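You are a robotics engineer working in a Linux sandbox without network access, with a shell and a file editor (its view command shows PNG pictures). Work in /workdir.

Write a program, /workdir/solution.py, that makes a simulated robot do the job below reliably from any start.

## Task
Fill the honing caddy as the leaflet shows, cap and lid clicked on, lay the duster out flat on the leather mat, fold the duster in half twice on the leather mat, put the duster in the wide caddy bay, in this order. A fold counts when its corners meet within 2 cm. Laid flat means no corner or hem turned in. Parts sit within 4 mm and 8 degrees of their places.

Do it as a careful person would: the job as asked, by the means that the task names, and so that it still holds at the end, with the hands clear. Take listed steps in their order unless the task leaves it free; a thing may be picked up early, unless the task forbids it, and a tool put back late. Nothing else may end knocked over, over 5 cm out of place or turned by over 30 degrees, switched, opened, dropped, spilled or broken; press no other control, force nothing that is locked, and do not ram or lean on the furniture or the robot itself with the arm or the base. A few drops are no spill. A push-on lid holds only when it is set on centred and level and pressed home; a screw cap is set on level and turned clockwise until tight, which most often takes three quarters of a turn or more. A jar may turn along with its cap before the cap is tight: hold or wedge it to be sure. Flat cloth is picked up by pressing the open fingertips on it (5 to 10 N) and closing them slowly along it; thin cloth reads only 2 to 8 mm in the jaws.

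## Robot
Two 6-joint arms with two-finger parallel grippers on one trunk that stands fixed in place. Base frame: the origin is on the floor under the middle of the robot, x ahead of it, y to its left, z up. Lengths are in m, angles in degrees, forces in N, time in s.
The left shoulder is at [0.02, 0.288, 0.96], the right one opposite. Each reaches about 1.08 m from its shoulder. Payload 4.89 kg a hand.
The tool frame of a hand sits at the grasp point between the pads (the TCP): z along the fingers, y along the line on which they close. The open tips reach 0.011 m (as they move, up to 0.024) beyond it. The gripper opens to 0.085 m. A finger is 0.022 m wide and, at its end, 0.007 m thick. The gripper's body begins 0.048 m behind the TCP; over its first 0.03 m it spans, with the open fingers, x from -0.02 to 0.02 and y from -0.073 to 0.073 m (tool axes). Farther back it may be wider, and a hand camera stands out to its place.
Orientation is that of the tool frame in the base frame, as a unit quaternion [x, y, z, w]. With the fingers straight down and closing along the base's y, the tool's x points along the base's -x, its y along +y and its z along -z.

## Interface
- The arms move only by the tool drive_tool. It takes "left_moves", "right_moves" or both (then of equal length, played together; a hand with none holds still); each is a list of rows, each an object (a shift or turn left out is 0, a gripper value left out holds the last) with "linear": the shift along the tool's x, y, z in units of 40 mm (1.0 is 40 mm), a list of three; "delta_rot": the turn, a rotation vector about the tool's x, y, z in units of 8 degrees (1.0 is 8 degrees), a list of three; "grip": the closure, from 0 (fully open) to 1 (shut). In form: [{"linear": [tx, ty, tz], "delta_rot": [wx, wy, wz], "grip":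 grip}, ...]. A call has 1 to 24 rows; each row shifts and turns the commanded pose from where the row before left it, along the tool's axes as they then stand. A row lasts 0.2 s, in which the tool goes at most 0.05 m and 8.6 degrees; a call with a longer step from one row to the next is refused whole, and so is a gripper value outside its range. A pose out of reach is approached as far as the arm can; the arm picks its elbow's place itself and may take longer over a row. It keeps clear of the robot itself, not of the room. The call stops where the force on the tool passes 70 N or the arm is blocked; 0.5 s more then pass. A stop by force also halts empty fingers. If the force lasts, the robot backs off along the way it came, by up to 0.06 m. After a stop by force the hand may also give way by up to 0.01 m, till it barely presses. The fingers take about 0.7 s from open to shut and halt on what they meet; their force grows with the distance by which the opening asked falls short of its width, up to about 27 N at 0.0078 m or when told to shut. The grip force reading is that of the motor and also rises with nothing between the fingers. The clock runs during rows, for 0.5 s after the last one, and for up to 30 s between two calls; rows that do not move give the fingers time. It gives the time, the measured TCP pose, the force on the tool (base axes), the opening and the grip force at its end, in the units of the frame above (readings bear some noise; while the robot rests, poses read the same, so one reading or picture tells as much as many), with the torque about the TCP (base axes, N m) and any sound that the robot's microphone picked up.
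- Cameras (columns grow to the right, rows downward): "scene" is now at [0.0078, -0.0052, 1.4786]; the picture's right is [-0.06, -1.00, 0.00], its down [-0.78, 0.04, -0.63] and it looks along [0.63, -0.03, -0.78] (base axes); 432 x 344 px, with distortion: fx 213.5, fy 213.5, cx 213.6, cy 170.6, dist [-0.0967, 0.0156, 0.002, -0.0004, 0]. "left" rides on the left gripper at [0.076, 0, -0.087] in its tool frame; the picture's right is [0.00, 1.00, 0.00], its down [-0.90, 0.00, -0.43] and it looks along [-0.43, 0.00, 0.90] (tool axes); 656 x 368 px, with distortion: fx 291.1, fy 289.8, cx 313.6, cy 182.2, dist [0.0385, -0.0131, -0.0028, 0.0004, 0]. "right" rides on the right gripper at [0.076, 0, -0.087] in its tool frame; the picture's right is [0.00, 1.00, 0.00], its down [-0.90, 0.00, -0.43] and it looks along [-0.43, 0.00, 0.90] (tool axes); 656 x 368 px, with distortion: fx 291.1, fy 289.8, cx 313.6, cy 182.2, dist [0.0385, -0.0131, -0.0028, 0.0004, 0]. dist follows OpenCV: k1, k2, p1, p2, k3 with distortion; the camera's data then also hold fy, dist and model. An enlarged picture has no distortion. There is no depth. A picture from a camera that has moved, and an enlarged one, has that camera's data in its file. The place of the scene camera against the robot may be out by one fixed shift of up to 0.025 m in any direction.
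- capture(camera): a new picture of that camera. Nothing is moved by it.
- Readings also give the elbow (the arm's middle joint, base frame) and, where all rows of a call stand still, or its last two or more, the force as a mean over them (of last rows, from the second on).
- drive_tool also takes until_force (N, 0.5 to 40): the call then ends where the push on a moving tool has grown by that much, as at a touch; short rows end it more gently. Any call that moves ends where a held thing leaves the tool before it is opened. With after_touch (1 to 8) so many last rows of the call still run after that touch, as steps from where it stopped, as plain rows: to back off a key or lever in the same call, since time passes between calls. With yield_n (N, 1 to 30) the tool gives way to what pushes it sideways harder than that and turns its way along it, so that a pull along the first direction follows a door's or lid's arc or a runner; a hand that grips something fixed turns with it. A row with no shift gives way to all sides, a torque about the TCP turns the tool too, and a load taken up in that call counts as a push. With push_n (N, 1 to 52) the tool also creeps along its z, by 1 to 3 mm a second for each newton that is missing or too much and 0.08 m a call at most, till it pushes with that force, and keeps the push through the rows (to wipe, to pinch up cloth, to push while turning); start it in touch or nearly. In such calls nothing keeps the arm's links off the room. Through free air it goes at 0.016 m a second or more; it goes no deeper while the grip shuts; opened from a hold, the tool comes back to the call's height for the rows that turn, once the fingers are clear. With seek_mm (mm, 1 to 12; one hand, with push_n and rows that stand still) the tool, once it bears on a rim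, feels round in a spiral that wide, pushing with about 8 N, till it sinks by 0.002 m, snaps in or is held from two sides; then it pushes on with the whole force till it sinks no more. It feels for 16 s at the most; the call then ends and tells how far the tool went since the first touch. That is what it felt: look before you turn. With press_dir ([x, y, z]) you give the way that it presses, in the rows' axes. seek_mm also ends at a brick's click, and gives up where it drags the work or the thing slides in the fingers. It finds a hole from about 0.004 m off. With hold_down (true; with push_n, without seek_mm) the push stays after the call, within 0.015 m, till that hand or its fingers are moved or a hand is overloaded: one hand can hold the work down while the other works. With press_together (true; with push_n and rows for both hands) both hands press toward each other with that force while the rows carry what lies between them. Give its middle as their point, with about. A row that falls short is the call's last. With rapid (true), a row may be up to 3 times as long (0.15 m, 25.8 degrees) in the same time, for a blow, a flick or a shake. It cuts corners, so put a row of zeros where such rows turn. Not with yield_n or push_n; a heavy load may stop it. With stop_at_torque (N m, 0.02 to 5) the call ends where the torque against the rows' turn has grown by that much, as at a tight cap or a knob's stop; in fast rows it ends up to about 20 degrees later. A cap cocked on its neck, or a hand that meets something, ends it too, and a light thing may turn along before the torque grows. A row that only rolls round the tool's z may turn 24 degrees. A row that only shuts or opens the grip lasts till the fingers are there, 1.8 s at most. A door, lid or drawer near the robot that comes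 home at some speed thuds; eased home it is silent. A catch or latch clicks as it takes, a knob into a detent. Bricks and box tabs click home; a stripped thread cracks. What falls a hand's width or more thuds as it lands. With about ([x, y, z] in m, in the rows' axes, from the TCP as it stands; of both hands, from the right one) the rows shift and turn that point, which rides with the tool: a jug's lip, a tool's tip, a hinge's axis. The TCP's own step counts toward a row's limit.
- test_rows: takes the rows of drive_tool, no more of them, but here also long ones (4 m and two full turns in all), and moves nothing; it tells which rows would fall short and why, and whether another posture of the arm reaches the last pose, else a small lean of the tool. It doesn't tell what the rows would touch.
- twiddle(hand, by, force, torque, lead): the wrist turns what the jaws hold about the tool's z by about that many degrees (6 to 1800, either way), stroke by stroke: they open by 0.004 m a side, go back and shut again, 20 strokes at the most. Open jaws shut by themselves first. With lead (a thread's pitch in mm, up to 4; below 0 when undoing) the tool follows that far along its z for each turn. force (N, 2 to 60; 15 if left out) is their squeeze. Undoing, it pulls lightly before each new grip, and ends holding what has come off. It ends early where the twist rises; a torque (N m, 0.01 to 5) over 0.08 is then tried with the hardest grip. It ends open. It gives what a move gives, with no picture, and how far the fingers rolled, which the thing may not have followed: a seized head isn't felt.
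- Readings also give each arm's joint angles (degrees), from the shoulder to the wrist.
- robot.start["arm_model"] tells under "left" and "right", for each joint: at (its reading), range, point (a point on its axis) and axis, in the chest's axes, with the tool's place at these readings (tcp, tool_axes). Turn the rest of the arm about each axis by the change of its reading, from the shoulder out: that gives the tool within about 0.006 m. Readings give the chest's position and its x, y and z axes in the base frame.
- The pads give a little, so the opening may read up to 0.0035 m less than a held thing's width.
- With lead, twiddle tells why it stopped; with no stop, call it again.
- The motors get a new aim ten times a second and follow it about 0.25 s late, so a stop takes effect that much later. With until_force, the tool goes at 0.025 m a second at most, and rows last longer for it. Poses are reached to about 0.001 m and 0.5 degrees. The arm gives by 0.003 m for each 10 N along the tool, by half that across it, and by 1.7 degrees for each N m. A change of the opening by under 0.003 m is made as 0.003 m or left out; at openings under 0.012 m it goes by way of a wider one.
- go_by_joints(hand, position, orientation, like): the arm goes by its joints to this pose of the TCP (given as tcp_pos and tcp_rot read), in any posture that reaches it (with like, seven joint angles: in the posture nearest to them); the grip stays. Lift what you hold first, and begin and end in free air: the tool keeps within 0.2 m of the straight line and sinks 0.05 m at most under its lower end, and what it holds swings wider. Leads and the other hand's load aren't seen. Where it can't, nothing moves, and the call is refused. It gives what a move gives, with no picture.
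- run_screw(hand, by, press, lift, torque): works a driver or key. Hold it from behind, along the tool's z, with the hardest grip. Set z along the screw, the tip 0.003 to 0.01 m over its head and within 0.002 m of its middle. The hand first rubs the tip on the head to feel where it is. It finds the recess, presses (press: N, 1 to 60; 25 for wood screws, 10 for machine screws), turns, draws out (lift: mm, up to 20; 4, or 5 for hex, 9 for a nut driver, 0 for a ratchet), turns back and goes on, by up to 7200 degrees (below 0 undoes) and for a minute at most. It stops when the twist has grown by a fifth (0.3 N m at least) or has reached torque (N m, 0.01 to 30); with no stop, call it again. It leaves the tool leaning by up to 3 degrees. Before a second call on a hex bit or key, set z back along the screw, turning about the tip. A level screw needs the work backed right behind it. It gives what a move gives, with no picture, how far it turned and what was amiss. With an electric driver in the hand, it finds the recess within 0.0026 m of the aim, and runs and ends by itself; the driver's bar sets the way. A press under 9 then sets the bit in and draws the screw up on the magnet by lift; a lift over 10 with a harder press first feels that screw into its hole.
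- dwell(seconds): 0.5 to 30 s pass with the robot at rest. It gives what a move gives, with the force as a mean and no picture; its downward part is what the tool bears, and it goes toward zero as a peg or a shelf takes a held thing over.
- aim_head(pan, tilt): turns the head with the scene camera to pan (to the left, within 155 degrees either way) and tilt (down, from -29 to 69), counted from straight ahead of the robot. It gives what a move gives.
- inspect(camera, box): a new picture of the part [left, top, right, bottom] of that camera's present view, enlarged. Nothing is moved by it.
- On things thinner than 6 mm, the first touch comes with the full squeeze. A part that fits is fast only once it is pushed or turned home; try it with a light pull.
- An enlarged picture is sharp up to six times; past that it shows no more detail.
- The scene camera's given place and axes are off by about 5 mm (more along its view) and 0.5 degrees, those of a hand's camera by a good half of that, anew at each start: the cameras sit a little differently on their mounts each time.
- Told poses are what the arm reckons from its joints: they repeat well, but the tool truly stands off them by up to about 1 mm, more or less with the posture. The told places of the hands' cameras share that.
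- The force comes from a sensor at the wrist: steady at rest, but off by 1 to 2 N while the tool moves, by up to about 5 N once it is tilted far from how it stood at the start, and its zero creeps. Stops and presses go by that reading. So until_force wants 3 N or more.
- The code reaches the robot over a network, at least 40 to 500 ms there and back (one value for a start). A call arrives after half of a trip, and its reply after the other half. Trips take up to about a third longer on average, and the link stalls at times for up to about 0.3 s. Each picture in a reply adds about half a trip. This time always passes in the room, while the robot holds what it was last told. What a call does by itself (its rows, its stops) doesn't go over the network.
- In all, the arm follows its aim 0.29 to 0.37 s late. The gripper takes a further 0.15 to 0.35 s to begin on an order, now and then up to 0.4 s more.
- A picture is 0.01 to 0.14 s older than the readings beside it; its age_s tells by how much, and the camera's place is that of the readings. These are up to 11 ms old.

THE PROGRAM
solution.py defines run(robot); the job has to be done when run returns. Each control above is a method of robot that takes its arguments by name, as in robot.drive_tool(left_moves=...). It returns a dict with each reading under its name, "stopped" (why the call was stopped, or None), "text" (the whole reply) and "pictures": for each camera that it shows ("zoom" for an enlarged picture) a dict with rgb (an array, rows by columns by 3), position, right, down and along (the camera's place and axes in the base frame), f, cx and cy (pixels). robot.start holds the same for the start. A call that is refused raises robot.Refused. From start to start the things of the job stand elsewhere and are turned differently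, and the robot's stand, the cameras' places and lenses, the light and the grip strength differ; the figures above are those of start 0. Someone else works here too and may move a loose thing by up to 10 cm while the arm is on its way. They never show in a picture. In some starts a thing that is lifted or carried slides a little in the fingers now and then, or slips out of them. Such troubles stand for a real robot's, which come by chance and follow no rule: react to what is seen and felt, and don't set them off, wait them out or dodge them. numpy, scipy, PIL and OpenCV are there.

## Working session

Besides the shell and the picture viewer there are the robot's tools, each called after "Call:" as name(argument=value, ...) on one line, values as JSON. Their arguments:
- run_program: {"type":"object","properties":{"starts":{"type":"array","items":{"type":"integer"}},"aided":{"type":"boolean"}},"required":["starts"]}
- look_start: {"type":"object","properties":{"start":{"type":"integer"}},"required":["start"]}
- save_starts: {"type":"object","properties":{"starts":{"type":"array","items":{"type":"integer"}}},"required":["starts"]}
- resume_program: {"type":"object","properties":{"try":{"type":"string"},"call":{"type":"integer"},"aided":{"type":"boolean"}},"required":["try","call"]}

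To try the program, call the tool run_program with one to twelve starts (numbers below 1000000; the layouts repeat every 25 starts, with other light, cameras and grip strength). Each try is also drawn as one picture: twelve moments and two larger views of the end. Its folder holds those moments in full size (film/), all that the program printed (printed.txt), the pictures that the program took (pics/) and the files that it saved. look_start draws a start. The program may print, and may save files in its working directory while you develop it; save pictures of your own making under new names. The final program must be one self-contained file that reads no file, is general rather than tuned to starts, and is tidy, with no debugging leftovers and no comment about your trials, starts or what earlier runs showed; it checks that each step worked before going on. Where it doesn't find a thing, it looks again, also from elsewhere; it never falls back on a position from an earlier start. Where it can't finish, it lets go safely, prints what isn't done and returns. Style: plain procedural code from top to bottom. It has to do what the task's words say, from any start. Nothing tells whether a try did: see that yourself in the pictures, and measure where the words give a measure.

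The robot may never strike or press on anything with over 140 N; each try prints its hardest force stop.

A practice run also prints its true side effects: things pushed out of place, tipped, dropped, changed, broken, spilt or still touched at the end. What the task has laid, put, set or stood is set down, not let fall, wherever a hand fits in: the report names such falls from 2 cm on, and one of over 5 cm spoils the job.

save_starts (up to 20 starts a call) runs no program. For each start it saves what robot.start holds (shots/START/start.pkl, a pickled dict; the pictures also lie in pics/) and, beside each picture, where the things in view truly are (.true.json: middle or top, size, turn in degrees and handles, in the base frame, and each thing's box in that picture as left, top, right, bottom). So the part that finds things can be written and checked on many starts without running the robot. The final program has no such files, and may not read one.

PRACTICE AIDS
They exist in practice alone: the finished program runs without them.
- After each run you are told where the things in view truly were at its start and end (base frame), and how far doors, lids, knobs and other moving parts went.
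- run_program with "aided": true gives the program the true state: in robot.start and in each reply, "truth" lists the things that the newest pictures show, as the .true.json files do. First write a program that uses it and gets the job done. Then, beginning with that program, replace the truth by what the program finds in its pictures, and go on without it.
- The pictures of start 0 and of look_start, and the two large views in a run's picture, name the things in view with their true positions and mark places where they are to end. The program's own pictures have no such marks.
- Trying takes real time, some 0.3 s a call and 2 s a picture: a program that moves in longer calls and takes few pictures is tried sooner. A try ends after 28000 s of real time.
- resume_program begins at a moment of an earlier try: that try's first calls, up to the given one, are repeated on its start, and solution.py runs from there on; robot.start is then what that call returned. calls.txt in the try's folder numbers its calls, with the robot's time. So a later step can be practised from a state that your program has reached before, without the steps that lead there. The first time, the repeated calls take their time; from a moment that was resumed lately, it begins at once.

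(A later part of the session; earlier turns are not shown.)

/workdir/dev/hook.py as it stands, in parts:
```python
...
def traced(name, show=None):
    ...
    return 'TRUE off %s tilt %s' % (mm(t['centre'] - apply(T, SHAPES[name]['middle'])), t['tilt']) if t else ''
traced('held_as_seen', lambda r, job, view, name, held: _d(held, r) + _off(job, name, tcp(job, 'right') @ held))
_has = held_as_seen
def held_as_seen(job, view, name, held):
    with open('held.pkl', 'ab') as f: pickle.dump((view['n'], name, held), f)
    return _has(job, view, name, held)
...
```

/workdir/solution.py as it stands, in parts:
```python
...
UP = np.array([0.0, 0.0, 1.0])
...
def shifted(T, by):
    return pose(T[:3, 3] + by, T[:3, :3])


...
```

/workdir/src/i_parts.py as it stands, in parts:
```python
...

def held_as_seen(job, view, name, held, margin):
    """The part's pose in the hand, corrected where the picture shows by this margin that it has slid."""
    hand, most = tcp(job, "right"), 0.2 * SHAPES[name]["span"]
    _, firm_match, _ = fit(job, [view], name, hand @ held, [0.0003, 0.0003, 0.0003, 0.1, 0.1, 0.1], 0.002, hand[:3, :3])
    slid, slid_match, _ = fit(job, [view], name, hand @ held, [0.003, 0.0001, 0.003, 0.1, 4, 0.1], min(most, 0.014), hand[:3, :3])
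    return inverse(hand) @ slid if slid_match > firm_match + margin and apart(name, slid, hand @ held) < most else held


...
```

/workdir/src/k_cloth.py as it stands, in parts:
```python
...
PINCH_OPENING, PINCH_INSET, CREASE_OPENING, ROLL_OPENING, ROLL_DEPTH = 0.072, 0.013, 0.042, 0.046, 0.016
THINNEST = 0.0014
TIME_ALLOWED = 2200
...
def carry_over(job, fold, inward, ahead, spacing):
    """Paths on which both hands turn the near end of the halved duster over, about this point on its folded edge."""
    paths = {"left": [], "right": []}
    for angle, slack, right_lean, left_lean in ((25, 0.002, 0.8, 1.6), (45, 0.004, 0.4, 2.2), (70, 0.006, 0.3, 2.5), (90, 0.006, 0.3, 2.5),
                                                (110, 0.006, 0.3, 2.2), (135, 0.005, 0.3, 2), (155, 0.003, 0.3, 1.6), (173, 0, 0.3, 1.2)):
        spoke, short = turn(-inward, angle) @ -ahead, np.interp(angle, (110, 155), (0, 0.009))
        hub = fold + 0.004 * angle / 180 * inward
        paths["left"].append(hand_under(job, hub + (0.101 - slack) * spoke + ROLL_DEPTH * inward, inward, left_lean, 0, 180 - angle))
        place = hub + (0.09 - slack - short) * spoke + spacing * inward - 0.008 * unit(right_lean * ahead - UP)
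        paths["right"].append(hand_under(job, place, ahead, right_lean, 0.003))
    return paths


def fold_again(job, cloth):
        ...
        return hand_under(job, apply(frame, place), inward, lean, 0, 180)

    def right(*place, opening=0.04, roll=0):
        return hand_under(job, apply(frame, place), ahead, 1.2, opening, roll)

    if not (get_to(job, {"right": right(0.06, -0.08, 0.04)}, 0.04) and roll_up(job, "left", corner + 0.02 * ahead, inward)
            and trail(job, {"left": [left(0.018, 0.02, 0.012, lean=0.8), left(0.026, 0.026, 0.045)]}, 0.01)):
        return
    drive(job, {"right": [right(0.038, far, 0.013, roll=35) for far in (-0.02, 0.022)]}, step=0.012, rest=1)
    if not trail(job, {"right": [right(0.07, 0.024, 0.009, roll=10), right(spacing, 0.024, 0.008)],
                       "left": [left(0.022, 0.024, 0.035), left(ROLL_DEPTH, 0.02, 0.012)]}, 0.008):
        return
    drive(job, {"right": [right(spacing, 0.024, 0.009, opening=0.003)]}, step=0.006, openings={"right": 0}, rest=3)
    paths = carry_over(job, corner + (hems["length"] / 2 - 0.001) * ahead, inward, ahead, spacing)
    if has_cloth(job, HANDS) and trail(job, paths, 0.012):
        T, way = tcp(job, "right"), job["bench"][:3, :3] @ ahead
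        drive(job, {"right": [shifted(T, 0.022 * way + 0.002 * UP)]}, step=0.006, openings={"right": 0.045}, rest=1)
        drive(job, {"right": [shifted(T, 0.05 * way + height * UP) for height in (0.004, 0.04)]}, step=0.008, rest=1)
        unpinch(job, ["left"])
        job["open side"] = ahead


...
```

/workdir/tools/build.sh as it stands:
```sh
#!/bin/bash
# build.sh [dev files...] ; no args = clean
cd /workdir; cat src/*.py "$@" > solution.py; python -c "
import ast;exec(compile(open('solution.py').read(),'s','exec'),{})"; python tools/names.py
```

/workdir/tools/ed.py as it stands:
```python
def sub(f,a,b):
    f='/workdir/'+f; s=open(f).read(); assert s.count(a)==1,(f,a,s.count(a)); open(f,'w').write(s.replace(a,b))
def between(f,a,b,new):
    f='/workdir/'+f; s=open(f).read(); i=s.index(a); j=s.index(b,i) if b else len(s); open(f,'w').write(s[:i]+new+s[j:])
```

```bash
cd /workdir && python - <<'EOF'
exec(open('tools/ed.py').read())
sub('dev/hook.py',"traced('held_as_seen', lambda r, job, view, name, held:","traced('held_as_seen', lambda r, job, view, name, held, margin:")
sub('dev/hook.py',"def held_as_seen(job, view, name, held):","def held_as_seen(job, view, name, held, margin):")
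sub('src/k_cloth.py','for far in (-0.02, 0.022)]','for far in (-0.02, SLIDE_DEPTH - 0.002)]')
sub('src/k_cloth.py','[right(0.07, 0.024, 0.009, roll=10), right(spacing, 0.024, 0.008)]','[right(0.07, SLIDE_DEPTH, 0.009, roll=10), right(spacing, SLIDE_DEPTH, 0.008)]')
sub('src/k_cloth.py','right(spacing, 0.024, 0.009, opening=0.003)','right(spacing, SLIDE_DEPTH, 0.009, opening=0.003)')
sub('src/k_cloth.py','(0.09 - slack - short) * spoke','(0.114 - SLIDE_DEPTH - slack - short) * spoke')
sub('src/k_cloth.py','shifted(T, 0.022 * way + 0.002 * UP)','shifted(T, (SLIDE_DEPTH - 0.002) * way + 0.002 * UP)')
sub('src/k_cloth.py','shifted(T, 0.05 * way + height * UP)','shifted(T, (SLIDE_DEPTH + 0.026) * way + height * UP)')
sub('src/k_cloth.py','THINNEST = 0.0014','SLIDE_DEPTH, THINNEST = 0.03, 0.0014')
EOF
sed -n 55,64p dev/hook.py; tools/build.sh; awk 'length>140' solution.py | head; cp solution.py /tmp/solution_068.py; grep -c . solution.py; grep -n "truth\|pickle\|open(" solution.py
```

```text
    return 'TRUE off %s tilt %s' % (mm(t['centre'] - apply(T, SHAPES[name]['middle'])), t['tilt']) if t else ''
traced('held_as_seen', lambda r, job, view, name, held, margin: _d(held, r) + _off(job, name, tcp(job, 'right') @ held))
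_has = held_as_seen
def held_as_seen(job, view, name, held, margin):
    with open('held.pkl', 'ab') as f: pickle.dump((view['n'], name, held), f)
    return _has(job, view, name, held)
traced('caddy_by_dots', lambda r, job, view, c, *a: '%d dots %s' % (r[1], _d(c @ pose(DOTS.mean(0)), r[0] @ pose(DOTS.mean(0)))))
traced('calibrate', lambda r, *a: '%s z %.1f' % (_d(np.eye(4), r[0]), r[1][2, 3] * 1000))
traced('find_parts', lambda r, job, *a: 'missing %s' % [n for n in SEATS if n not in job['things']])
_fit = fit
undefined [] unused ['run']
1672
```

Call:
run_program(starts=[400,401,402,403,404,405,406,407,408,409,410,411])

```text
start 400: the program ran to its end; ended at 795 s after 428 calls; force stops 0; side effects: none; picture: runs/068_start400/film.png
truly, at the start (base frame, m): honing caddy middle [0.845, -0.231, 0.755], turned -42.0 degrees; coarse bench stone middle [0.736, -0.326, 0.761], turned -47.0 degrees; coarse slip stone middle [0.796, -0.433, 0.746], turned 0.0 degrees; medium bench stone middle [0.613, -0.2, 0.761], turned -38.0 degrees; medium slip stone middle [0.698, -0.377, 0.746], turned -135.0 degrees; fine bench stone middle [0.939, -0.603, 0.761], turned -161.0 degrees; fine slip stone middle [0.623, -0.312, 0.746], turned -135.0 degrees; brass wire brush middle [0.87, -0.542, 0.746], turned -129.0 degrees; honing oil bottle middle [1.028, -0.412, 0.79], turned 98.0 degrees; polishing paste pot middle [1.102, -0.459, 0.764], turned 71.0 degrees; nozzle cap middle [0.577, -0.114, 0.754], turned -62.0 degrees; paste pot lid middle [0.487, -0.163, 0.746], turned 53.0 degrees; duster middle [0.421, -0.048, 0.754], its own corners [[0.529, -0.089, 0.749], [0.482, -0.117, 0.744], [0.306, -0.001, 0.741], [0.477, 0.046, 0.741]],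 41% lying open; leather mat top [0.651, 0.092, 0.743], turned -45.0 degrees; wide caddy bay top [0.79, -0.182, 0.748], turned -42.0 degrees
truly, at the end (base frame, m): honing caddy middle [0.845, -0.231, 0.755], turned -42.0 degrees; coarse bench stone middle [0.901, -0.315, 0.769], turned -42.0 degrees; coarse slip stone middle [0.887, -0.247, 0.785], turned -42.0 degrees; medium bench stone middle [0.879, -0.337, 0.769], turned -42.0 degrees; medium slip stone middle [0.915, -0.272, 0.785], turned -43.0 degrees; fine bench stone middle [0.858, -0.361, 0.769], turned 138.0 degrees; fine slip stone middle [0.942, -0.297, 0.785], turned -42.0 degrees; brass wire brush middle [0.968, -0.322, 0.802], turned 48.0 degrees; honing oil bottle middle [0.934, -0.216, 0.798], turned 151.0 degrees; polishing paste pot middle [0.989, -0.266, 0.772], turned 119.0 degrees; nozzle cap middle [0.934, -0.216, 0.842], turned -57.0 degrees; paste pot lid middle [0.989, -0.266, 0.795], turned 35.0 degrees; duster middle [0.776, -0.187, 0.751], its own corners [[0.779, -0.109, 0.756], [0.779, -0.107, 0.749], [0.779, -0.105, 0.749], [0.779, -0.107, 0.752]], 26% lying open; leather mat top [0.651, 0.092, 0.743], turned -45.0 degrees; wide caddy bay top [0.79, -0.182, 0.748], turned -42.0 degrees
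Done.

start 401: the program ran to its end; ended at 1106 s after 556 calls; force stops 1, the hardest at 77 N; side effects: none; picture: runs/068_start401/film.png
truly, at the start (base frame, m): honing caddy middle [0.847, -0.293, 0.755], turned -45.0 degrees; coarse bench stone middle [0.66, -0.403, 0.761], turned -49.0 degrees; coarse slip stone middle [0.792, -0.519, 0.746], turned -135.0 degrees; medium bench stone middle [0.632, -0.27, 0.761], turned -45.0 degrees; medium slip stone middle [0.725, -0.421, 0.746], turned 0.0 degrees; fine bench stone middle [0.805, -0.439, 0.761], turned -49.0 degrees; fine slip stone middle [0.615, -0.158, 0.746], turned -135.0 degrees; brass wire brush middle [0.933, -0.537, 0.746], turned -150.0 degrees; honing oil bottle middle [1.053, -0.534, 0.79], turned -59.0 degrees; polishing paste pot middle [1.097, -0.364, 0.764], turned -114.0 degrees; nozzle cap middle [0.69, -0.329, 0.754], turned -67.0 degrees; paste pot lid middle [0.483, -0.183, 0.746], turned -130.0 degrees; duster middle [0.447, -0.09, 0.756], its own corners [[0.536, -0.124, 0.743], [0.486, -0.151, 0.741], [0.323, -0.041, 0.741], [0.515, 0.008, 0.744]], 40% lying open; leather mat top [0.686, 0.056, 0.743], turned -45.0 degrees; wide caddy bay top [0.795, -0.241, 0.748], turned -45.0 degrees
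truly, at the end (base frame, m): honing caddy middle [0.847, -0.293, 0.755], turned -45.0 degrees; coarse bench stone middle [0.899, -0.377, 0.769], turned -45.0 degrees; coarse slip stone middle [0.89, -0.31, 0.785], turned -45.0 degrees; medium bench stone middle [0.878, -0.4, 0.769], turned -45.0 degrees; medium slip stone middle [0.915, -0.337, 0.785], turned -45.0 degrees; fine bench stone middle [0.855, -0.422, 0.769], turned -45.0 degrees; fine slip stone middle [0.942, -0.363, 0.785], turned -45.0 degrees; brass wire brush middle [0.969, -0.388, 0.802], turned 46.0 degrees; honing oil bottle middle [0.938, -0.282, 0.798], turned -117.0 degrees; polishing paste pot middle [0.991, -0.333, 0.772], turned -88.0 degrees; nozzle cap middle [0.938, -0.282, 0.842], turned -62.0 degrees; paste pot lid middle [0.991, -0.333, 0.795], turned 134.0 degrees; duster middle [0.781, -0.247, 0.752], its own corners [[0.784, -0.167, 0.752], [0.782, -0.166, 0.754], [0.784, -0.171, 0.755], [0.785, -0.168, 0.749]], 26% lying open; leather mat top [0.686, 0.056, 0.743], turned -45.0 degrees; wide caddy bay top [0.795, -0.241, 0.748], turned -45.0 degrees
Done.

start 402: the program ran to its end; ended at 730 s after 387 calls; force stops 0; side effects: none; picture: runs/068_start402/film.png
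truly, at the start (base frame, m): honing caddy middle [0.893, -0.218, 0.755], turned 134.0 degrees; coarse bench stone middle [0.785, -0.323, 0.761], turned -52.0 degrees; coarse slip stone middle [0.838, -0.468, 0.746], turned 0.0 degrees; medium bench stone middle [0.552, -0.223, 0.761], turned -42.0 degrees; medium slip stone middle [0.759, -0.384, 0.746], turned 0.0 degrees; fine bench stone middle [0.711, -0.392, 0.761], turned -48.0 degrees; fine slip stone middle [0.647, -0.116, 0.746], turned 45.0 degrees; brass wire brush middle [0.976, -0.434, 0.746], turned -125.0 degrees; honing oil bottle middle [1.073, -0.441, 0.79], turned 107.0 degrees; polishing paste pot middle [1.023, -0.535, 0.764], turned -127.0 degrees; nozzle cap middle [0.58, -0.086, 0.754], turned 7.0 degrees; paste pot lid middle [0.683, -0.234, 0.746], turned -64.0 degrees; duster middle [0.473, -0.036, 0.758], its own corners [[0.577, -0.062, 0.754], [0.516, -0.1, 0.75], [0.368, 0.012, 0.741], [0.538, 0.022, 0.741]], 35% lying open; leather mat top [0.686, 0.127, 0.743], turned -45.0 degrees; wide caddy bay top [0.944, -0.271, 0.748], turned 134.0 degrees
truly, at the end (base frame, m): honing caddy middle [0.893, -0.218, 0.755], turned 134.0 degrees; coarse bench stone middle [0.843, -0.132, 0.769], turned -46.0 degrees; coarse slip stone middle [0.851, -0.201, 0.785], turned 44.0 degrees; medium bench stone middle [0.864, -0.11, 0.769], turned -46.0 degrees; medium slip stone middle [0.826, -0.173, 0.785], turned 45.0 degrees; fine bench stone middle [0.886, -0.088, 0.769], turned -46.0 degrees; fine slip stone middle [0.8, -0.147, 0.785], turned 45.0 degrees; brass wire brush middle [0.772, -0.121, 0.802], turned -46.0 degrees; honing oil bottle middle [0.803, -0.228, 0.798], turned 152.0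 degrees; polishing paste pot middle [0.752, -0.175, 0.772], turned -97.0 degrees; nozzle cap middle [0.803, -0.228, 0.842], turned 64.0 degrees; paste pot lid middle [0.752, -0.175, 0.795], turned -78.0 degrees; duster middle [0.956, -0.25, 0.753], its own corners [[1.034, -0.231, 0.749], [1.037, -0.235, 0.75], [1.035, -0.238, 0.752], [1.025, -0.229, 0.749]], 26% lying open; leather mat top [0.686, 0.127, 0.743], turned -45.0 degrees; wide caddy bay top [0.944, -0.271, 0.748], turned 134.0 degrees
Done.

start 403: the program ran to its end; ended at 695 s after 394 calls; force stops 0; side effects: none; picture: runs/068_start403/film.png
truly, at the start (base frame, m): honing caddy middle [0.903, -0.193, 0.755], turned -47.0 degrees; coarse bench stone middle [0.779, -0.276, 0.761], turned -46.0 degrees; coarse slip stone middle [0.855, -0.391, 0.746], turned 0.0 degrees; medium bench stone middle [0.69, -0.197, 0.761], turned -41.0 degrees; medium slip stone middle [0.752, -0.324, 0.746], turned -135.0 degrees; fine bench stone middle [0.873, -0.358, 0.761], turned -46.0 degrees; fine slip stone middle [0.663, -0.233, 0.746], turned 0.0 degrees; brass wire brush middle [0.96, -0.434, 0.746], turned -139.0 degrees; honing oil bottle middle [1.024, -0.452, 0.79], turned 156.0 degrees; polishing paste pot middle [1.1, -0.368, 0.764], turned -112.0 degrees; nozzle cap middle [0.669, -0.046, 0.754], turned -24.0 degrees; paste pot lid middle [0.584, -0.115, 0.746], turned -23.0 degrees; duster middle [0.492, 0.023, 0.754], its own corners [[0.6, -0.018, 0.749], [0.553, -0.046, 0.744], [0.377, 0.07, 0.741], [0.547, 0.117, 0.741]], 41% lying open; leather mat top [0.721, 0.162, 0.743], turned -45.0 degrees; wide caddy bay top [0.853, -0.139, 0.748], turned -47.0 degrees
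truly, at the end (base frame, m): honing caddy middle [0.882, -0.21, 0.755], turned -58.0 degrees; coarse bench stone middle [0.913, -0.304, 0.769], turned -58.0 degrees; coarse slip stone middle [0.919, -0.236, 0.785], turned -57.0 degrees; medium bench stone middle [0.887, -0.321, 0.769], turned -58.0 degrees; medium slip stone middle [0.938, -0.268, 0.785], turned -58.0 degrees; fine bench stone middle [0.859, -0.337, 0.769], turned -58.0 degrees; fine slip stone middle [0.958, -0.299, 0.785], turned 32.0 degrees; brass wire brush middle [0.978, -0.331, 0.802], turned 33.0 degrees; honing oil bottle middle [0.973, -0.22, 0.798], turned -170.0 degrees; polishing paste pot middle [1.012, -0.283, 0.772], turned -123.0 degrees; nozzle cap middle [0.973, -0.22, 0.842], turned -45.0 degrees; paste pot lid middle [1.012, -0.283, 0.795], turned -4.0 degrees; duster middle [0.826, -0.154, 0.751], its own corners [[0.844, -0.078, 0.752], [0.847, -0.08, 0.749], [0.844, -0.08, 0.749], [0.846, -0.077, 0.75]], 26% lying open; leather mat top [0.721, 0.162, 0.743], turned -45.0 degrees; wide caddy bay top [0.843, -0.147, 0.748], turned -58.0 degrees
Done.

start 404: the program ran to its end; ended at 934 s after 431 calls; force stops 0; side effects: none; picture: runs/068_start404/film.png
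truly, at the start (base frame, m): honing caddy middle [0.825, -0.261, 0.755], turned -42.0 degrees; coarse bench stone middle [0.746, -0.381, 0.761], turned -38.0 degrees; coarse slip stone middle [0.807, -0.495, 0.746], turned -135.0 degrees; medium bench stone middle [0.622, -0.268, 0.761], turned -38.0 degrees; medium slip stone middle [0.707, -0.426, 0.746], turned 0.0 degrees; fine bench stone middle [1.006, -0.478, 0.761], turned -74.0 degrees; fine slip stone middle [0.564, -0.292, 0.746], turned -135.0 degrees; brass wire brush middle [0.905, -0.529, 0.746], turned -145.0 degrees; honing oil bottle middle [1.024, -0.37, 0.79], turned -45.0 degrees; polishing paste pot middle [1.096, -0.403, 0.764], turned -76.0 degrees; nozzle cap middle [0.583, -0.111, 0.754], turned -167.0 degrees; paste pot lid middle [0.495, -0.175, 0.746], turned -115.0 degrees; duster middle [0.407, -0.077, 0.755], its own corners [[0.514, -0.102, 0.752], [0.467, -0.132, 0.746], [0.295, -0.036, 0.741], [0.454, 0.014, 0.741]], 39% lying open; leather mat top [0.651, 0.092, 0.743], turned -45.0 degrees; wide caddy bay top [0.771, -0.211, 0.748], turned -42.0 degrees
truly, at the end (base frame, m): honing caddy middle [0.825, -0.261, 0.755], turned -42.0 degrees; coarse bench stone middle [0.88, -0.343, 0.769], turned -42.0 degrees; coarse slip stone middle [0.867, -0.276, 0.785], turned -43.0 degrees; medium bench stone middle [0.859, -0.367, 0.769], turned -42.0 degrees; medium slip stone middle [0.895, -0.302, 0.785], turned -43.0 degrees; fine bench stone middle [0.839, -0.39, 0.769], turned -42.0 degrees; fine slip stone middle [0.922, -0.327, 0.785], turned -43.0 degrees; brass wire brush middle [0.948, -0.352, 0.802], turned 47.0 degrees; honing oil bottle middle [0.915, -0.247, 0.798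], turned -6.0 degrees; polishing paste pot middle [0.968, -0.296, 0.772], turned -36.0 degrees; nozzle cap middle [0.915, -0.247, 0.842], turned 175.0 degrees; paste pot lid middle [0.968, -0.296, 0.795], turned -156.0 degrees; duster middle [0.75, -0.203, 0.752], its own corners [[0.735, -0.124, 0.751], [0.754, -0.132, 0.757], [0.74, -0.118, 0.749], [0.739, -0.121, 0.75]], 26% lying open; leather mat top [0.651, 0.092, 0.743], turned -45.0 degrees; wide caddy bay top [0.771, -0.211, 0.748], turned -42.0 degrees
Done.

start 405: the program ran to its end; ended at 732 s after 408 calls; force stops 0; side effects: none; picture: runs/068_start405/film.png
truly, at the start (base frame, m): honing caddy middle [0.891, -0.177, 0.755], turned -45.0 degrees; coarse bench stone middle [0.6, -0.197, 0.761], turned -45.0 degrees; coarse slip stone middle [0.853, -0.433, 0.746], turned -135.0 degrees; medium bench stone middle [0.735, -0.227, 0.761], turned -35.0 degrees; medium slip stone middle [0.747, -0.296, 0.746], turned -135.0 degrees; fine bench stone middle [0.855, -0.34, 0.761], turned 149.0 degrees; fine slip stone middle [0.667, -0.216, 0.746], turned 0.0 degrees; brass wire brush middle [0.987, -0.438, 0.746], turned -137.0 degrees; honing oil bottle middle [1.122, -0.276, 0.79], turned 79.0 degrees; polishing paste pot middle [1.053, -0.34, 0.764], turned 85.0 degrees; nozzle cap middle [0.64, -0.042, 0.754], turned 143.0 degrees; paste pot lid middle [0.579, -0.082, 0.746], turned 148.0 degrees; duster middle [0.474, 0.017, 0.757], its own corners [[0.582, -0.002, 0.752], [0.532, -0.042, 0.741], [0.353, 0.046, 0.741], [0.514, 0.104, 0.741]], 35% lying open; leather mat top [0.721, 0.163, 0.743], turned -45.0 degrees; wide caddy bay top [0.839, -0.125, 0.748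], turned -45.0 degrees
truly, at the end (base frame, m): honing caddy middle [0.869, -0.194, 0.755], turned -56.0 degrees; coarse bench stone middle [0.904, -0.287, 0.769], turned -56.0 degrees; coarse slip stone middle [0.907, -0.219, 0.785], turned -56.0 degrees; medium bench stone middle [0.878, -0.305, 0.769], turned -56.0 degrees; medium slip stone middle [0.929, -0.25, 0.785], turned -56.0 degrees; fine bench stone middle [0.851, -0.322, 0.769], turned 124.0 degrees; fine slip stone middle [0.949, -0.279, 0.785], turned -56.0 degrees; brass wire brush middle [0.969, -0.311, 0.802], turned 35.0 degrees; honing oil bottle middle [0.96, -0.201, 0.798], turned -162.0 degrees; polishing paste pot middle [1.002, -0.262, 0.772], turned 85.0 degrees; nozzle cap middle [0.96, -0.201, 0.842], turned 126.0 degrees; paste pot lid middle [1.002, -0.262, 0.795], turned 112.0 degrees; duster middle [0.817, -0.129, 0.751], its own corners [[0.842, -0.052, 0.751], [0.843, -0.052, 0.757], [0.847, -0.056, 0.755], [0.842, -0.054, 0.75]], 27% lying open; leather mat top [0.721, 0.163, 0.743], turned -45.0 degrees; wide caddy bay top [0.828, -0.133, 0.748], turned -56.0 degrees
Done.

start 406: the program ran to its end; ended at 905 s after 437 calls; force stops 0; side effects: none; picture: runs/068_start406/film.png
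truly, at the start (base frame, m): honing caddy middle [0.94, -0.265, 0.755], turned -42.0 degrees; coarse bench stone middle [0.849, -0.389, 0.761], turned -62.0 degrees; coarse slip stone middle [0.885, -0.526, 0.746], turned 0.0 degrees; medium bench stone middle [0.744, -0.276, 0.761], turned -53.0 degrees; medium slip stone middle [0.777, -0.383, 0.746], turned 0.0 degrees; fine bench stone middle [0.935, -0.498, 0.761], turned -47.0 degrees; fine slip stone middle [0.701, -0.308, 0.746], turned 0.0 degrees; brass wire brush middle [0.988, -0.559, 0.746], turned -131.0 degrees; honing oil bottle middle [1.109, -0.476, 0.79], turned -30.0 degrees; polishing paste pot middle [1.034, -0.594, 0.764], turned 10.0 degrees; nozzle cap middle [0.637, -0.275, 0.754], turned 168.0 degrees; paste pot lid middle [0.649, -0.204, 0.746], turned -51.0 degrees; duster middle [0.521, -0.1, 0.753], its own corners [[0.63, -0.142, 0.75], [0.582, -0.17, 0.741], [0.42, -0.059, 0.741], [0.558, 0.022, 0.741]], 46% lying open; leather mat top [0.757, 0.057, 0.743], turned -45.0 degrees; wide caddy bay top [0.885, -0.216, 0.748], turned -42.0 degrees
truly, at the end (base frame, m): honing caddy middle [0.91, -0.289, 0.755], turned -59.0 degrees; coarse bench stone middle [0.941, -0.384, 0.769], turned -59.0 degrees; coarse slip stone middle [0.947, -0.316, 0.785], turned -59.0 degrees; medium bench stone middle [0.914, -0.4, 0.769], turned -59.0 degrees; medium slip stone middle [0.966, -0.347, 0.785], turned -58.0 degrees; fine bench stone middle [0.886, -0.416, 0.769], turned -59.0 degrees; fine slip stone middle [0.986, -0.379, 0.785], turned 31.0 degrees; brass wire brush middle [1.005, -0.411, 0.802], turned 32.0 degrees; honing oil bottle middle [1.001, -0.3, 0.798], turned 2.0 degrees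; polishing paste pot middle [1.04, -0.363, 0.772], turned 74.0 degrees; nozzle cap middle [1.001, -0.3, 0.842], turned 172.0 degrees; paste pot lid middle [1.04, -0.363, 0.795], turned 15.0 degrees; duster middle [0.858, -0.228, 0.751], its own corners [[0.888, -0.155, 0.749], [0.879, -0.147, 0.751], [0.877, -0.151, 0.752], [0.889, -0.158, 0.749]], 26% lying open; leather mat top [0.757, 0.057, 0.743], turned -45.0 degrees; wide caddy bay top [0.872, -0.226, 0.748], turned -59.0 degrees
Done.

start 407: the program ran to its end; ended at 712 s after 376 calls; force stops 0; side effects: none; picture: runs/068_start407/film.png
truly, at the start (base frame, m): honing caddy middle [0.82, -0.248, 0.755], turned -45.0 degrees; coarse bench stone middle [0.715, -0.364, 0.761], turned 139.0 degrees; coarse slip stone middle [0.827, -0.453, 0.746], turned 0.0 degrees; medium bench stone middle [0.625, -0.253, 0.761], turned -45.0 degrees; medium slip stone middle [0.675, -0.413, 0.746], turned 0.0 degrees; fine bench stone middle [1.03, -0.47, 0.761], turned -110.0 degrees; fine slip stone middle [0.581, -0.275, 0.746], turned -135.0 degrees; brass wire brush middle [0.964, -0.428, 0.746], turned -114.0 degrees; honing oil bottle middle [0.928, -0.566, 0.79], turned 1.0 degrees; polishing paste pot middle [1.078, -0.358, 0.764], turned 71.0 degrees; nozzle cap middle [0.489, -0.133, 0.754], turned 66.0 degrees; paste pot lid middle [0.564, -0.153, 0.746], turned -6.0 degrees; duster middle [0.391, -0.041, 0.755], its own corners [[0.502, -0.069, 0.749], [0.451, -0.095, 0.743], [0.271, -0.013, 0.741], [0.428, 0.066, 0.741]], 42% lying open; leather mat top [0.651, 0.092, 0.743], turned -45.0 degrees; wide caddy bay top [0.768, -0.196, 0.748], turned -45.0 degrees
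truly, at the end (base frame, m): honing caddy middle [0.82, -0.248, 0.755], turned -45.0 degrees; coarse bench stone middle [0.872, -0.334, 0.769], turned 135.0 degrees; coarse slip stone middle [0.862, -0.265, 0.785], turned -45.0 degrees; medium bench stone middle [0.85, -0.356, 0.769], turned -45.0 degrees; medium slip stone middle [0.888, -0.291, 0.785], turned -45.0 degrees; fine bench stone middle [0.828, -0.376, 0.769], turned -45.0 degrees; fine slip stone middle [0.915, -0.318, 0.785], turned -45.0 degrees; brass wire brush middle [0.94, -0.344, 0.802], turned 45.0 degrees; honing oil bottle middle [0.91, -0.237, 0.798], turned 58.0 degrees; polishing paste pot middle [0.962, -0.29, 0.772], turned -16.0 degrees; nozzle cap middle [0.91, -0.237, 0.842], turned 117.0 degrees; paste pot lid middle [0.962, -0.29, 0.795], turned 18.0 degrees; duster middle [0.759, -0.199, 0.751], its own corners [[0.775, -0.121, 0.749], [0.768, -0.116, 0.749], [0.768, -0.123, 0.751], [0.774, -0.126, 0.749]], 26% lying open; leather mat top [0.651, 0.092, 0.743], turned -45.0 degrees; wide caddy bay top [0.768, -0.196, 0.748], turned -45.0 degrees
Done.

start 408: the program ran to its end; ended at 777 s after 415 calls; force stops 0; side effects: none; picture: runs/068_start408/film.png
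truly, at the start (base frame, m): honing caddy middle [0.818, -0.24, 0.755], turned -45.0 degrees; coarse bench stone middle [0.735, -0.384, 0.761], turned -43.0 degrees; coarse slip stone middle [0.831, -0.477, 0.746], turned 0.0 degrees; medium bench stone middle [0.576, -0.134, 0.761], turned -111.0 degrees; medium slip stone middle [0.701, -0.432, 0.746], turned 45.0 degrees; fine bench stone middle [0.784, -0.54, 0.761], turned -48.0 degrees; fine slip stone middle [0.625, -0.262, 0.746], turned 0.0 degrees; brass wire brush middle [0.948, -0.444, 0.746], turned -134.0 degrees; honing oil bottle middle [1.019, -0.524, 0.79], turned 46.0 degrees; polishing paste pot middle [1.086, -0.441, 0.764], turned -119.0 degrees; nozzle cap middle [0.675, -0.309, 0.754], turned -111.0 degrees; paste pot lid middle [0.535, -0.237, 0.746], turned 152.0 degrees; duster middle [0.387, -0.039, 0.754], its own corners [[0.498, -0.07, 0.752], [0.438, -0.119, 0.741], [0.253, -0.055, 0.729], [0.415, 0.081, 0.741]], 45% lying open; leather mat top [0.651, 0.092, 0.743], turned -45.0 degrees; wide caddy bay top [0.766, -0.188, 0.748], turned -45.0 degrees
truly, at the end (base frame, m): honing caddy middle [0.818, -0.24, 0.755], turned -45.0 degrees; coarse bench stone middle [0.87, -0.325, 0.769], turned -45.0 degrees; coarse slip stone middle [0.86, -0.257, 0.785], turned -45.0 degrees; medium bench stone middle [0.848, -0.347, 0.769], turned 136.0 degrees; medium slip stone middle [0.886, -0.283, 0.785], turned -44.0 degrees; fine bench stone middle [0.826, -0.369, 0.769], turned -45.0 degrees; fine slip stone middle [0.912, -0.309, 0.785], turned -45.0 degrees; brass wire brush middle [0.939, -0.336, 0.802], turned 45.0 degrees; honing oil bottle middle [0.909, -0.229, 0.798], turned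 106.0 degrees; polishing paste pot middle [0.962, -0.281, 0.772], turned 179.0 degrees; nozzle cap middle [0.909, -0.229, 0.842], turned -111.0 degrees; paste pot lid middle [0.962, -0.281, 0.795], turned -161.0 degrees; duster middle [0.754, -0.188, 0.751], its own corners [[0.763, -0.113, 0.752], [0.767, -0.111, 0.75], [0.768, -0.109, 0.751], [0.76, -0.11, 0.751]], 26% lying open; leather mat top [0.651, 0.092, 0.743], turned -45.0 degrees; wide caddy bay top [0.766, -0.188, 0.748], turned -45.0 degrees
Done.

start 409: the program ran to its end; ended at 939 s after 420 calls; force stops 0; side effects: none; picture: runs/068_start409/film.png
truly, at the start (base frame, m): honing caddy middle [0.888, -0.176, 0.755], turned -44.0 degrees; coarse bench stone middle [0.791, -0.298, 0.761], turned -46.0 degrees; coarse slip stone middle [0.889, -0.381, 0.746], turned 0.0 degrees; medium bench stone middle [0.698, -0.178, 0.761], turned -51.0 degrees; medium slip stone middle [0.765, -0.32, 0.746], turned 0.0 degrees; fine bench stone middle [0.833, -0.446, 0.761], turned -52.0 degrees; fine slip stone middle [0.624, -0.195, 0.746], turned 0.0 degrees; brass wire brush middle [1.023, -0.418, 0.746], turned -139.0 degrees; honing oil bottle middle [1.13, -0.387, 0.79], turned 33.0 degrees; polishing paste pot middle [1.067, -0.471, 0.764], turned -176.0 degrees; nozzle cap middle [0.634, -0.04, 0.754], turned -16.0 degrees; paste pot lid middle [0.606, -0.097, 0.746], turned -143.0 degrees; duster middle [0.466, 0.028, 0.755], its own corners [[0.573, 0.006, 0.75], [0.531, -0.033, 0.743], [0.359, 0.069, 0.741], [0.514, 0.134, 0.741]], 43% lying open; leather mat top [0.721, 0.162, 0.743], turned -45.0 degrees; wide caddy bay top [0.836, -0.125, 0.748], turned -44.0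 degrees
truly, at the end (base frame, m): honing caddy middle [0.866, -0.194, 0.755], turned -56.0 degrees; coarse bench stone middle [0.901, -0.288, 0.769], turned -55.0 degrees; coarse slip stone middle [0.905, -0.22, 0.785], turned -55.0 degrees; medium bench stone middle [0.876, -0.306, 0.769], turned -56.0 degrees; medium slip stone middle [0.924, -0.251, 0.785], turned -56.0 degrees; fine bench stone middle [0.849, -0.322, 0.769], turned -56.0 degrees; fine slip stone middle [0.945, -0.28, 0.785], turned -55.0 degrees; brass wire brush middle [0.966, -0.311, 0.802], turned 35.0 degrees; honing oil bottle middle [0.957, -0.201, 0.798], turned -6.0 degrees; polishing paste pot middle [0.998, -0.261, 0.772], turned -149.0 degrees; nozzle cap middle [0.957, -0.201, 0.842], turned -27.0 degrees; paste pot lid middle [0.998, -0.261, 0.795], turned -112.0 degrees; duster middle [0.812, -0.132, 0.751], its own corners [[0.834, -0.057, 0.756], [0.835, -0.056, 0.757], [0.84, -0.06, 0.749], [0.84, -0.055, 0.75]], 26% lying open; leather mat top [0.721, 0.162, 0.743], turned -45.0 degrees; wide caddy bay top [0.825, -0.134, 0.748], turned -56.0 degrees
Done.

start 410: the program ran to its end; ended at 984 s after 492 calls; force stops 0; side effects: none; picture: runs/068_start410/film.png
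truly, at the start (base frame, m): honing caddy middle [0.912, -0.152, 0.755], turned -48.0 degrees; coarse bench stone middle [0.754, -0.348, 0.761], turned 136.0 degrees; coarse slip stone middle [0.862, -0.405, 0.746], turned 0.0 degrees; medium bench stone middle [0.694, -0.151, 0.761], turned -38.0 degrees; medium slip stone middle [0.746, -0.277, 0.746], turned -135.0 degrees; fine bench stone middle [0.85, -0.306, 0.761], turned -54.0 degrees; fine slip stone middle [0.648, -0.177, 0.746], turned -135.0 degrees; brass wire brush middle [0.972, -0.423, 0.746], turned -128.0 degrees; honing oil bottle middle [1.111, -0.343, 0.79], turned -124.0 degrees; polishing paste pot middle [0.997, -0.515, 0.764], turned -168.0 degrees; nozzle cap middle [0.691, -0.227, 0.754], turned 119.0 degrees; paste pot lid middle [0.605, -0.086, 0.746], turned 0.0 degrees; duster middle [0.47, 0.04, 0.755], its own corners [[0.567, -0.025, 0.754], [0.504, -0.042, 0.75], [0.339, 0.075, 0.741], [0.517, 0.16, 0.744]], 47% lying open; leather mat top [0.721, 0.163, 0.743], turned -45.0 degrees; wide caddy bay top [0.863, -0.097, 0.748], turned -48.0 degrees
truly, at the end (base frame, m): honing caddy middle [0.88, -0.176, 0.755], turned -65.0 degrees; coarse bench stone middle [0.899, -0.273, 0.769], turned 115.0 degrees; coarse slip stone middle [0.913, -0.206, 0.785], turned -64.0 degrees; medium bench stone middle [0.872, -0.287, 0.769], turned -64.0 degrees; medium slip stone middle [0.929, -0.239, 0.785], turned 26.0 degrees; fine bench stone middle [0.843, -0.3, 0.769], turned -65.0 degrees; fine slip stone middle [0.946, -0.273, 0.785], turned 26.0 degrees; brass wire brush middle [0.961, -0.306, 0.802], turned 26.0 degrees; honing oil bottle middle [0.969, -0.197, 0.798], turned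 -110.0 degrees; polishing paste pot middle [1.001, -0.263, 0.772], turned -135.0 degrees; nozzle cap middle [0.969, -0.197, 0.842], turned 119.0 degrees; paste pot lid middle [1.001, -0.263, 0.795], turned 44.0 degrees; duster middle [0.832, -0.12, 0.752], its own corners [[0.848, -0.045, 0.75], [0.85, -0.04, 0.75], [0.855, -0.044, 0.749], [0.852, -0.044, 0.75]], 26% lying open; leather mat top [0.721, 0.163, 0.743], turned -45.0 degrees; wide caddy bay top [0.849, -0.109, 0.748], turned -65.0 degrees
Done.

start 411: the program ran to its end; ended at 639 s after 315 calls; force stops 0; side effects: none; picture: runs/068_start411/film.png
truly, at the start (base frame, m): honing caddy middle [0.821, -0.231, 0.755], turned -49.0 degrees; coarse bench stone middle [0.493, -0.235, 0.761], turned -40.0 degrees; coarse slip stone middle [0.815, -0.481, 0.746], turned -135.0 degrees; medium bench stone middle [0.658, -0.284, 0.761], turned -31.0 degrees; medium slip stone middle [0.701, -0.416, 0.746], turned -135.0 degrees; fine bench stone middle [0.748, -0.381, 0.761], turned -60.0 degrees; fine slip stone middle [0.608, -0.299, 0.746], turned 0.0 degrees; brass wire brush middle [0.898, -0.546, 0.746], turned -152.0 degrees; honing oil bottle middle [0.984, -0.411, 0.79], turned 106.0 degrees; polishing paste pot middle [1.078, -0.456, 0.764], turned 125.0 degrees; nozzle cap middle [0.617, -0.135, 0.754], turned -137.0 degrees; paste pot lid middle [0.533, -0.185, 0.746], turned 18.0 degrees; duster middle [0.415, -0.044, 0.756], its own corners [[0.51, -0.093, 0.754], [0.453, -0.107, 0.746], [0.275, -0.004, 0.742], [0.494, 0.047, 0.744]], 44% lying open; leather mat top [0.651, 0.092, 0.743], turned -45.0 degrees; wide caddy bay top [0.772, -0.176, 0.748], turned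 -49.0 degrees
truly, at the end (base frame, m): honing caddy middle [0.821, -0.231, 0.755], turned -49.0 degrees; coarse bench stone middle [0.866, -0.32, 0.769], turned -49.0 degrees; coarse slip stone middle [0.861, -0.251, 0.785], turned -49.0 degrees; medium bench stone middle [0.843, -0.34, 0.769], turned -49.0 degrees; medium slip stone middle [0.887, -0.279, 0.785], turned -48.0 degrees; fine bench stone middle [0.821, -0.361, 0.769], turned -48.0 degrees; fine slip stone middle [0.91, -0.308, 0.785], turned -49.0 degrees; brass wire brush middle [0.935, -0.334, 0.802], turned 41.0 degrees; honing oil bottle middle [0.912, -0.226, 0.798], turned 162.0 degrees; polishing paste pot middle [0.961, -0.281, 0.772], turned 52.0 degrees; nozzle cap middle [0.912, -0.226, 0.842], turned -142.0 degrees; paste pot lid middle [0.961, -0.281, 0.795], turned 44.0 degrees; duster middle [0.756, -0.179, 0.751], its own corners [[0.763, -0.101, 0.752], [0.764, -0.103, 0.749], [0.761, -0.099, 0.75], [0.763, -0.099, 0.751]], 26% lying open; leather mat top [0.651, 0.092, 0.743], turned -45.0 degrees; wide caddy bay top [0.772, -0.176, 0.748], turned -49.0 degrees
Done.
```

```bash
cd /workdir; cp solution.py dev/solution_068.keep; ls runs/068_start401 | head -20; ls tools; grep -n -i "stop" runs/068_start401/calls.txt | cut -c1-220 | grep -i -v "until_force" | head
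```

```text
calls.txt
film
film.png
pics
printed.txt
solution.py
build.sh
cl.py
clean.py
cmaps.py
corner.py
data.py
draw.py
ed.py
f1.py
f2.py
layouts.py
lays.py
lg.sh
maps.py
mont.py
names.py
pic.py
roll.py
seq.py
seq2.py
show.py
slides.py
snap.py
step.py
t_refresh.py
top.py
zs.py
```

View /workdir/runs/068_start404/film.png

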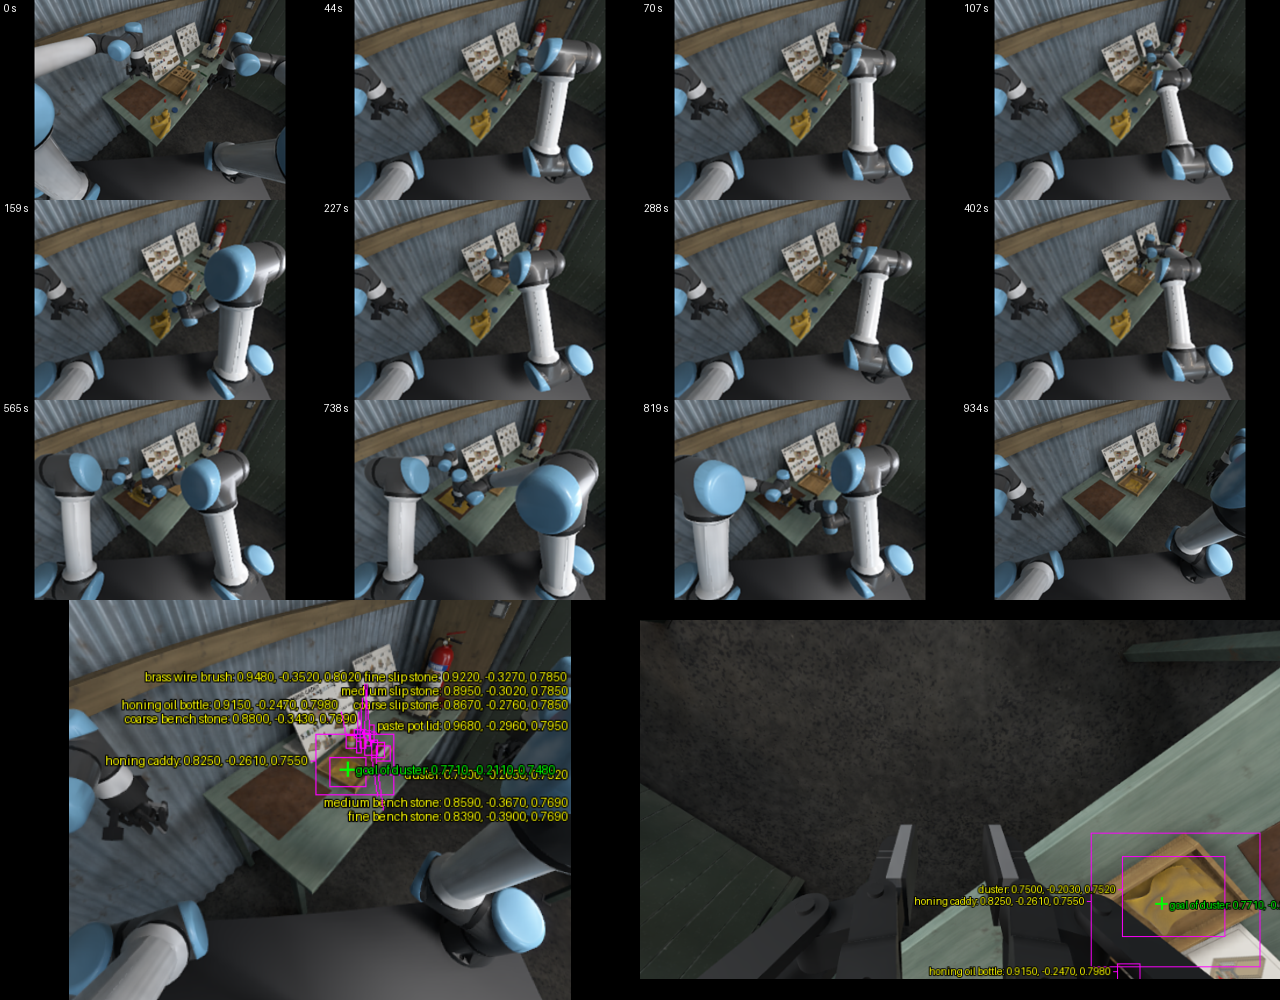

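```bash
cd /workdir && cat tools/zs.py; ls runs/068_start404/pics | grep -c zoom.png; head -c 900 runs/068_start401/calls.txt; echo; grep -c . runs/068_start401/calls.txt; grep -n -i "77\b\|force on\|passed" runs/068_start401/calls.txt | cut -c1-200 | head; cat runs/068_start401/printed.txt
```

```text
import sys,glob,cv2,numpy as np
# zs.py cols h RUN_startS first last [...]: the program's own zoom pictures, by index
cols,h=int(sys.argv[1]),int(sys.argv[2]); ims=[]; a=sys.argv[3:]; w=int(h*1.5)
for d,i,k in zip(a[::3],a[1::3],a[2::3]):
    F=sorted(glob.glob('/workdir/runs/%s/pics/*zoom.png'%d),key=lambda f:int(f.split('/')[-1].split('_')[0]))
    for f in F[int(i):int(k) or None]:
        im=cv2.imread(f); s=min(w/im.shape[1],h/im.shape[0]); im=cv2.resize(im,None,fx=s,fy=s,interpolation=cv2.INTER_AREA)[:h,:w]; t=np.zeros((h,w,3),np.uint8); t[:im.shape[0],:im.shape[1]]=im
        cv2.putText(t,d[-3:]+' '+f.split('/')[-1][:-9],(2,12),0,.45,(0,0,255),1); ims.append(t)
while len(ims)%cols: ims.append(0*ims[0])
cv2.imwrite('/workdir/pics/m1.png',np.vstack([np.hstack(ims[k:k+cols]) for k in range(0,len(ims),cols)]))
74
1 2.7 s drive_tool
2 2.9 s inspect
3 4.1 s drive_tool
4 6.7 s drive_tool
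5 6.8 s inspect
6 8.8 s drive_tool
7 8.9 s inspect
8 10.8 s drive_tool
9 10.9 s inspect
10 12.7 s drive_tool
11 12.9 s inspect
12 15.3 s drive_tool
13 15.4 s inspect
14 18.1 s drive_tool
15 18.2 s inspect
16 20.7 s drive_tool
17 20.8 s inspect
18 30.9 s drive_tool
19 31.0 s inspect
20 32.3 s drive_tool
21 35.2 s drive_tool
22 36.8 s drive_tool
23 38.3 s drive_tool
24 40.7 s drive_tool
25 40.9 s inspect
26 42.0 s drive_tool
27 43.0 s drive_tool
28 46.5 s drive_tool
29 47.5 s drive_tool
30 49.0 s drive_tool
31 50.8 s drive_tool
32 50.9 s inspect
33 53.2 s drive_tool
34 53.4 s inspect
35 54.5 s drive_tool
36 57.2 s drive_tool
37 58.8 s drive_tool
38 60.3 s drive_tool
39 62.9 s drive_tool
40 63.1 s inspect
41 64.2 s drive_tool
42 68.0 s drive_tool
43 69.0 s drive_tool
44 70.3 s drive_tool
45 72.2 s drive_tool
46 72.4 s 
556
77:77 122.8 s inspect
177:177 296.2 s drive_tool
225:225 377.0 s inspect
277:277 500.6 s drive_tool
351:351 677.2 s drive_tool
377:377 738.3 s drive_tool
396:396 777.2 s drive_tool
441:441 877.4 s drive_tool
477:477 941.2 s drive_tool
498:498 977.4 s drive_tool
Done.
```

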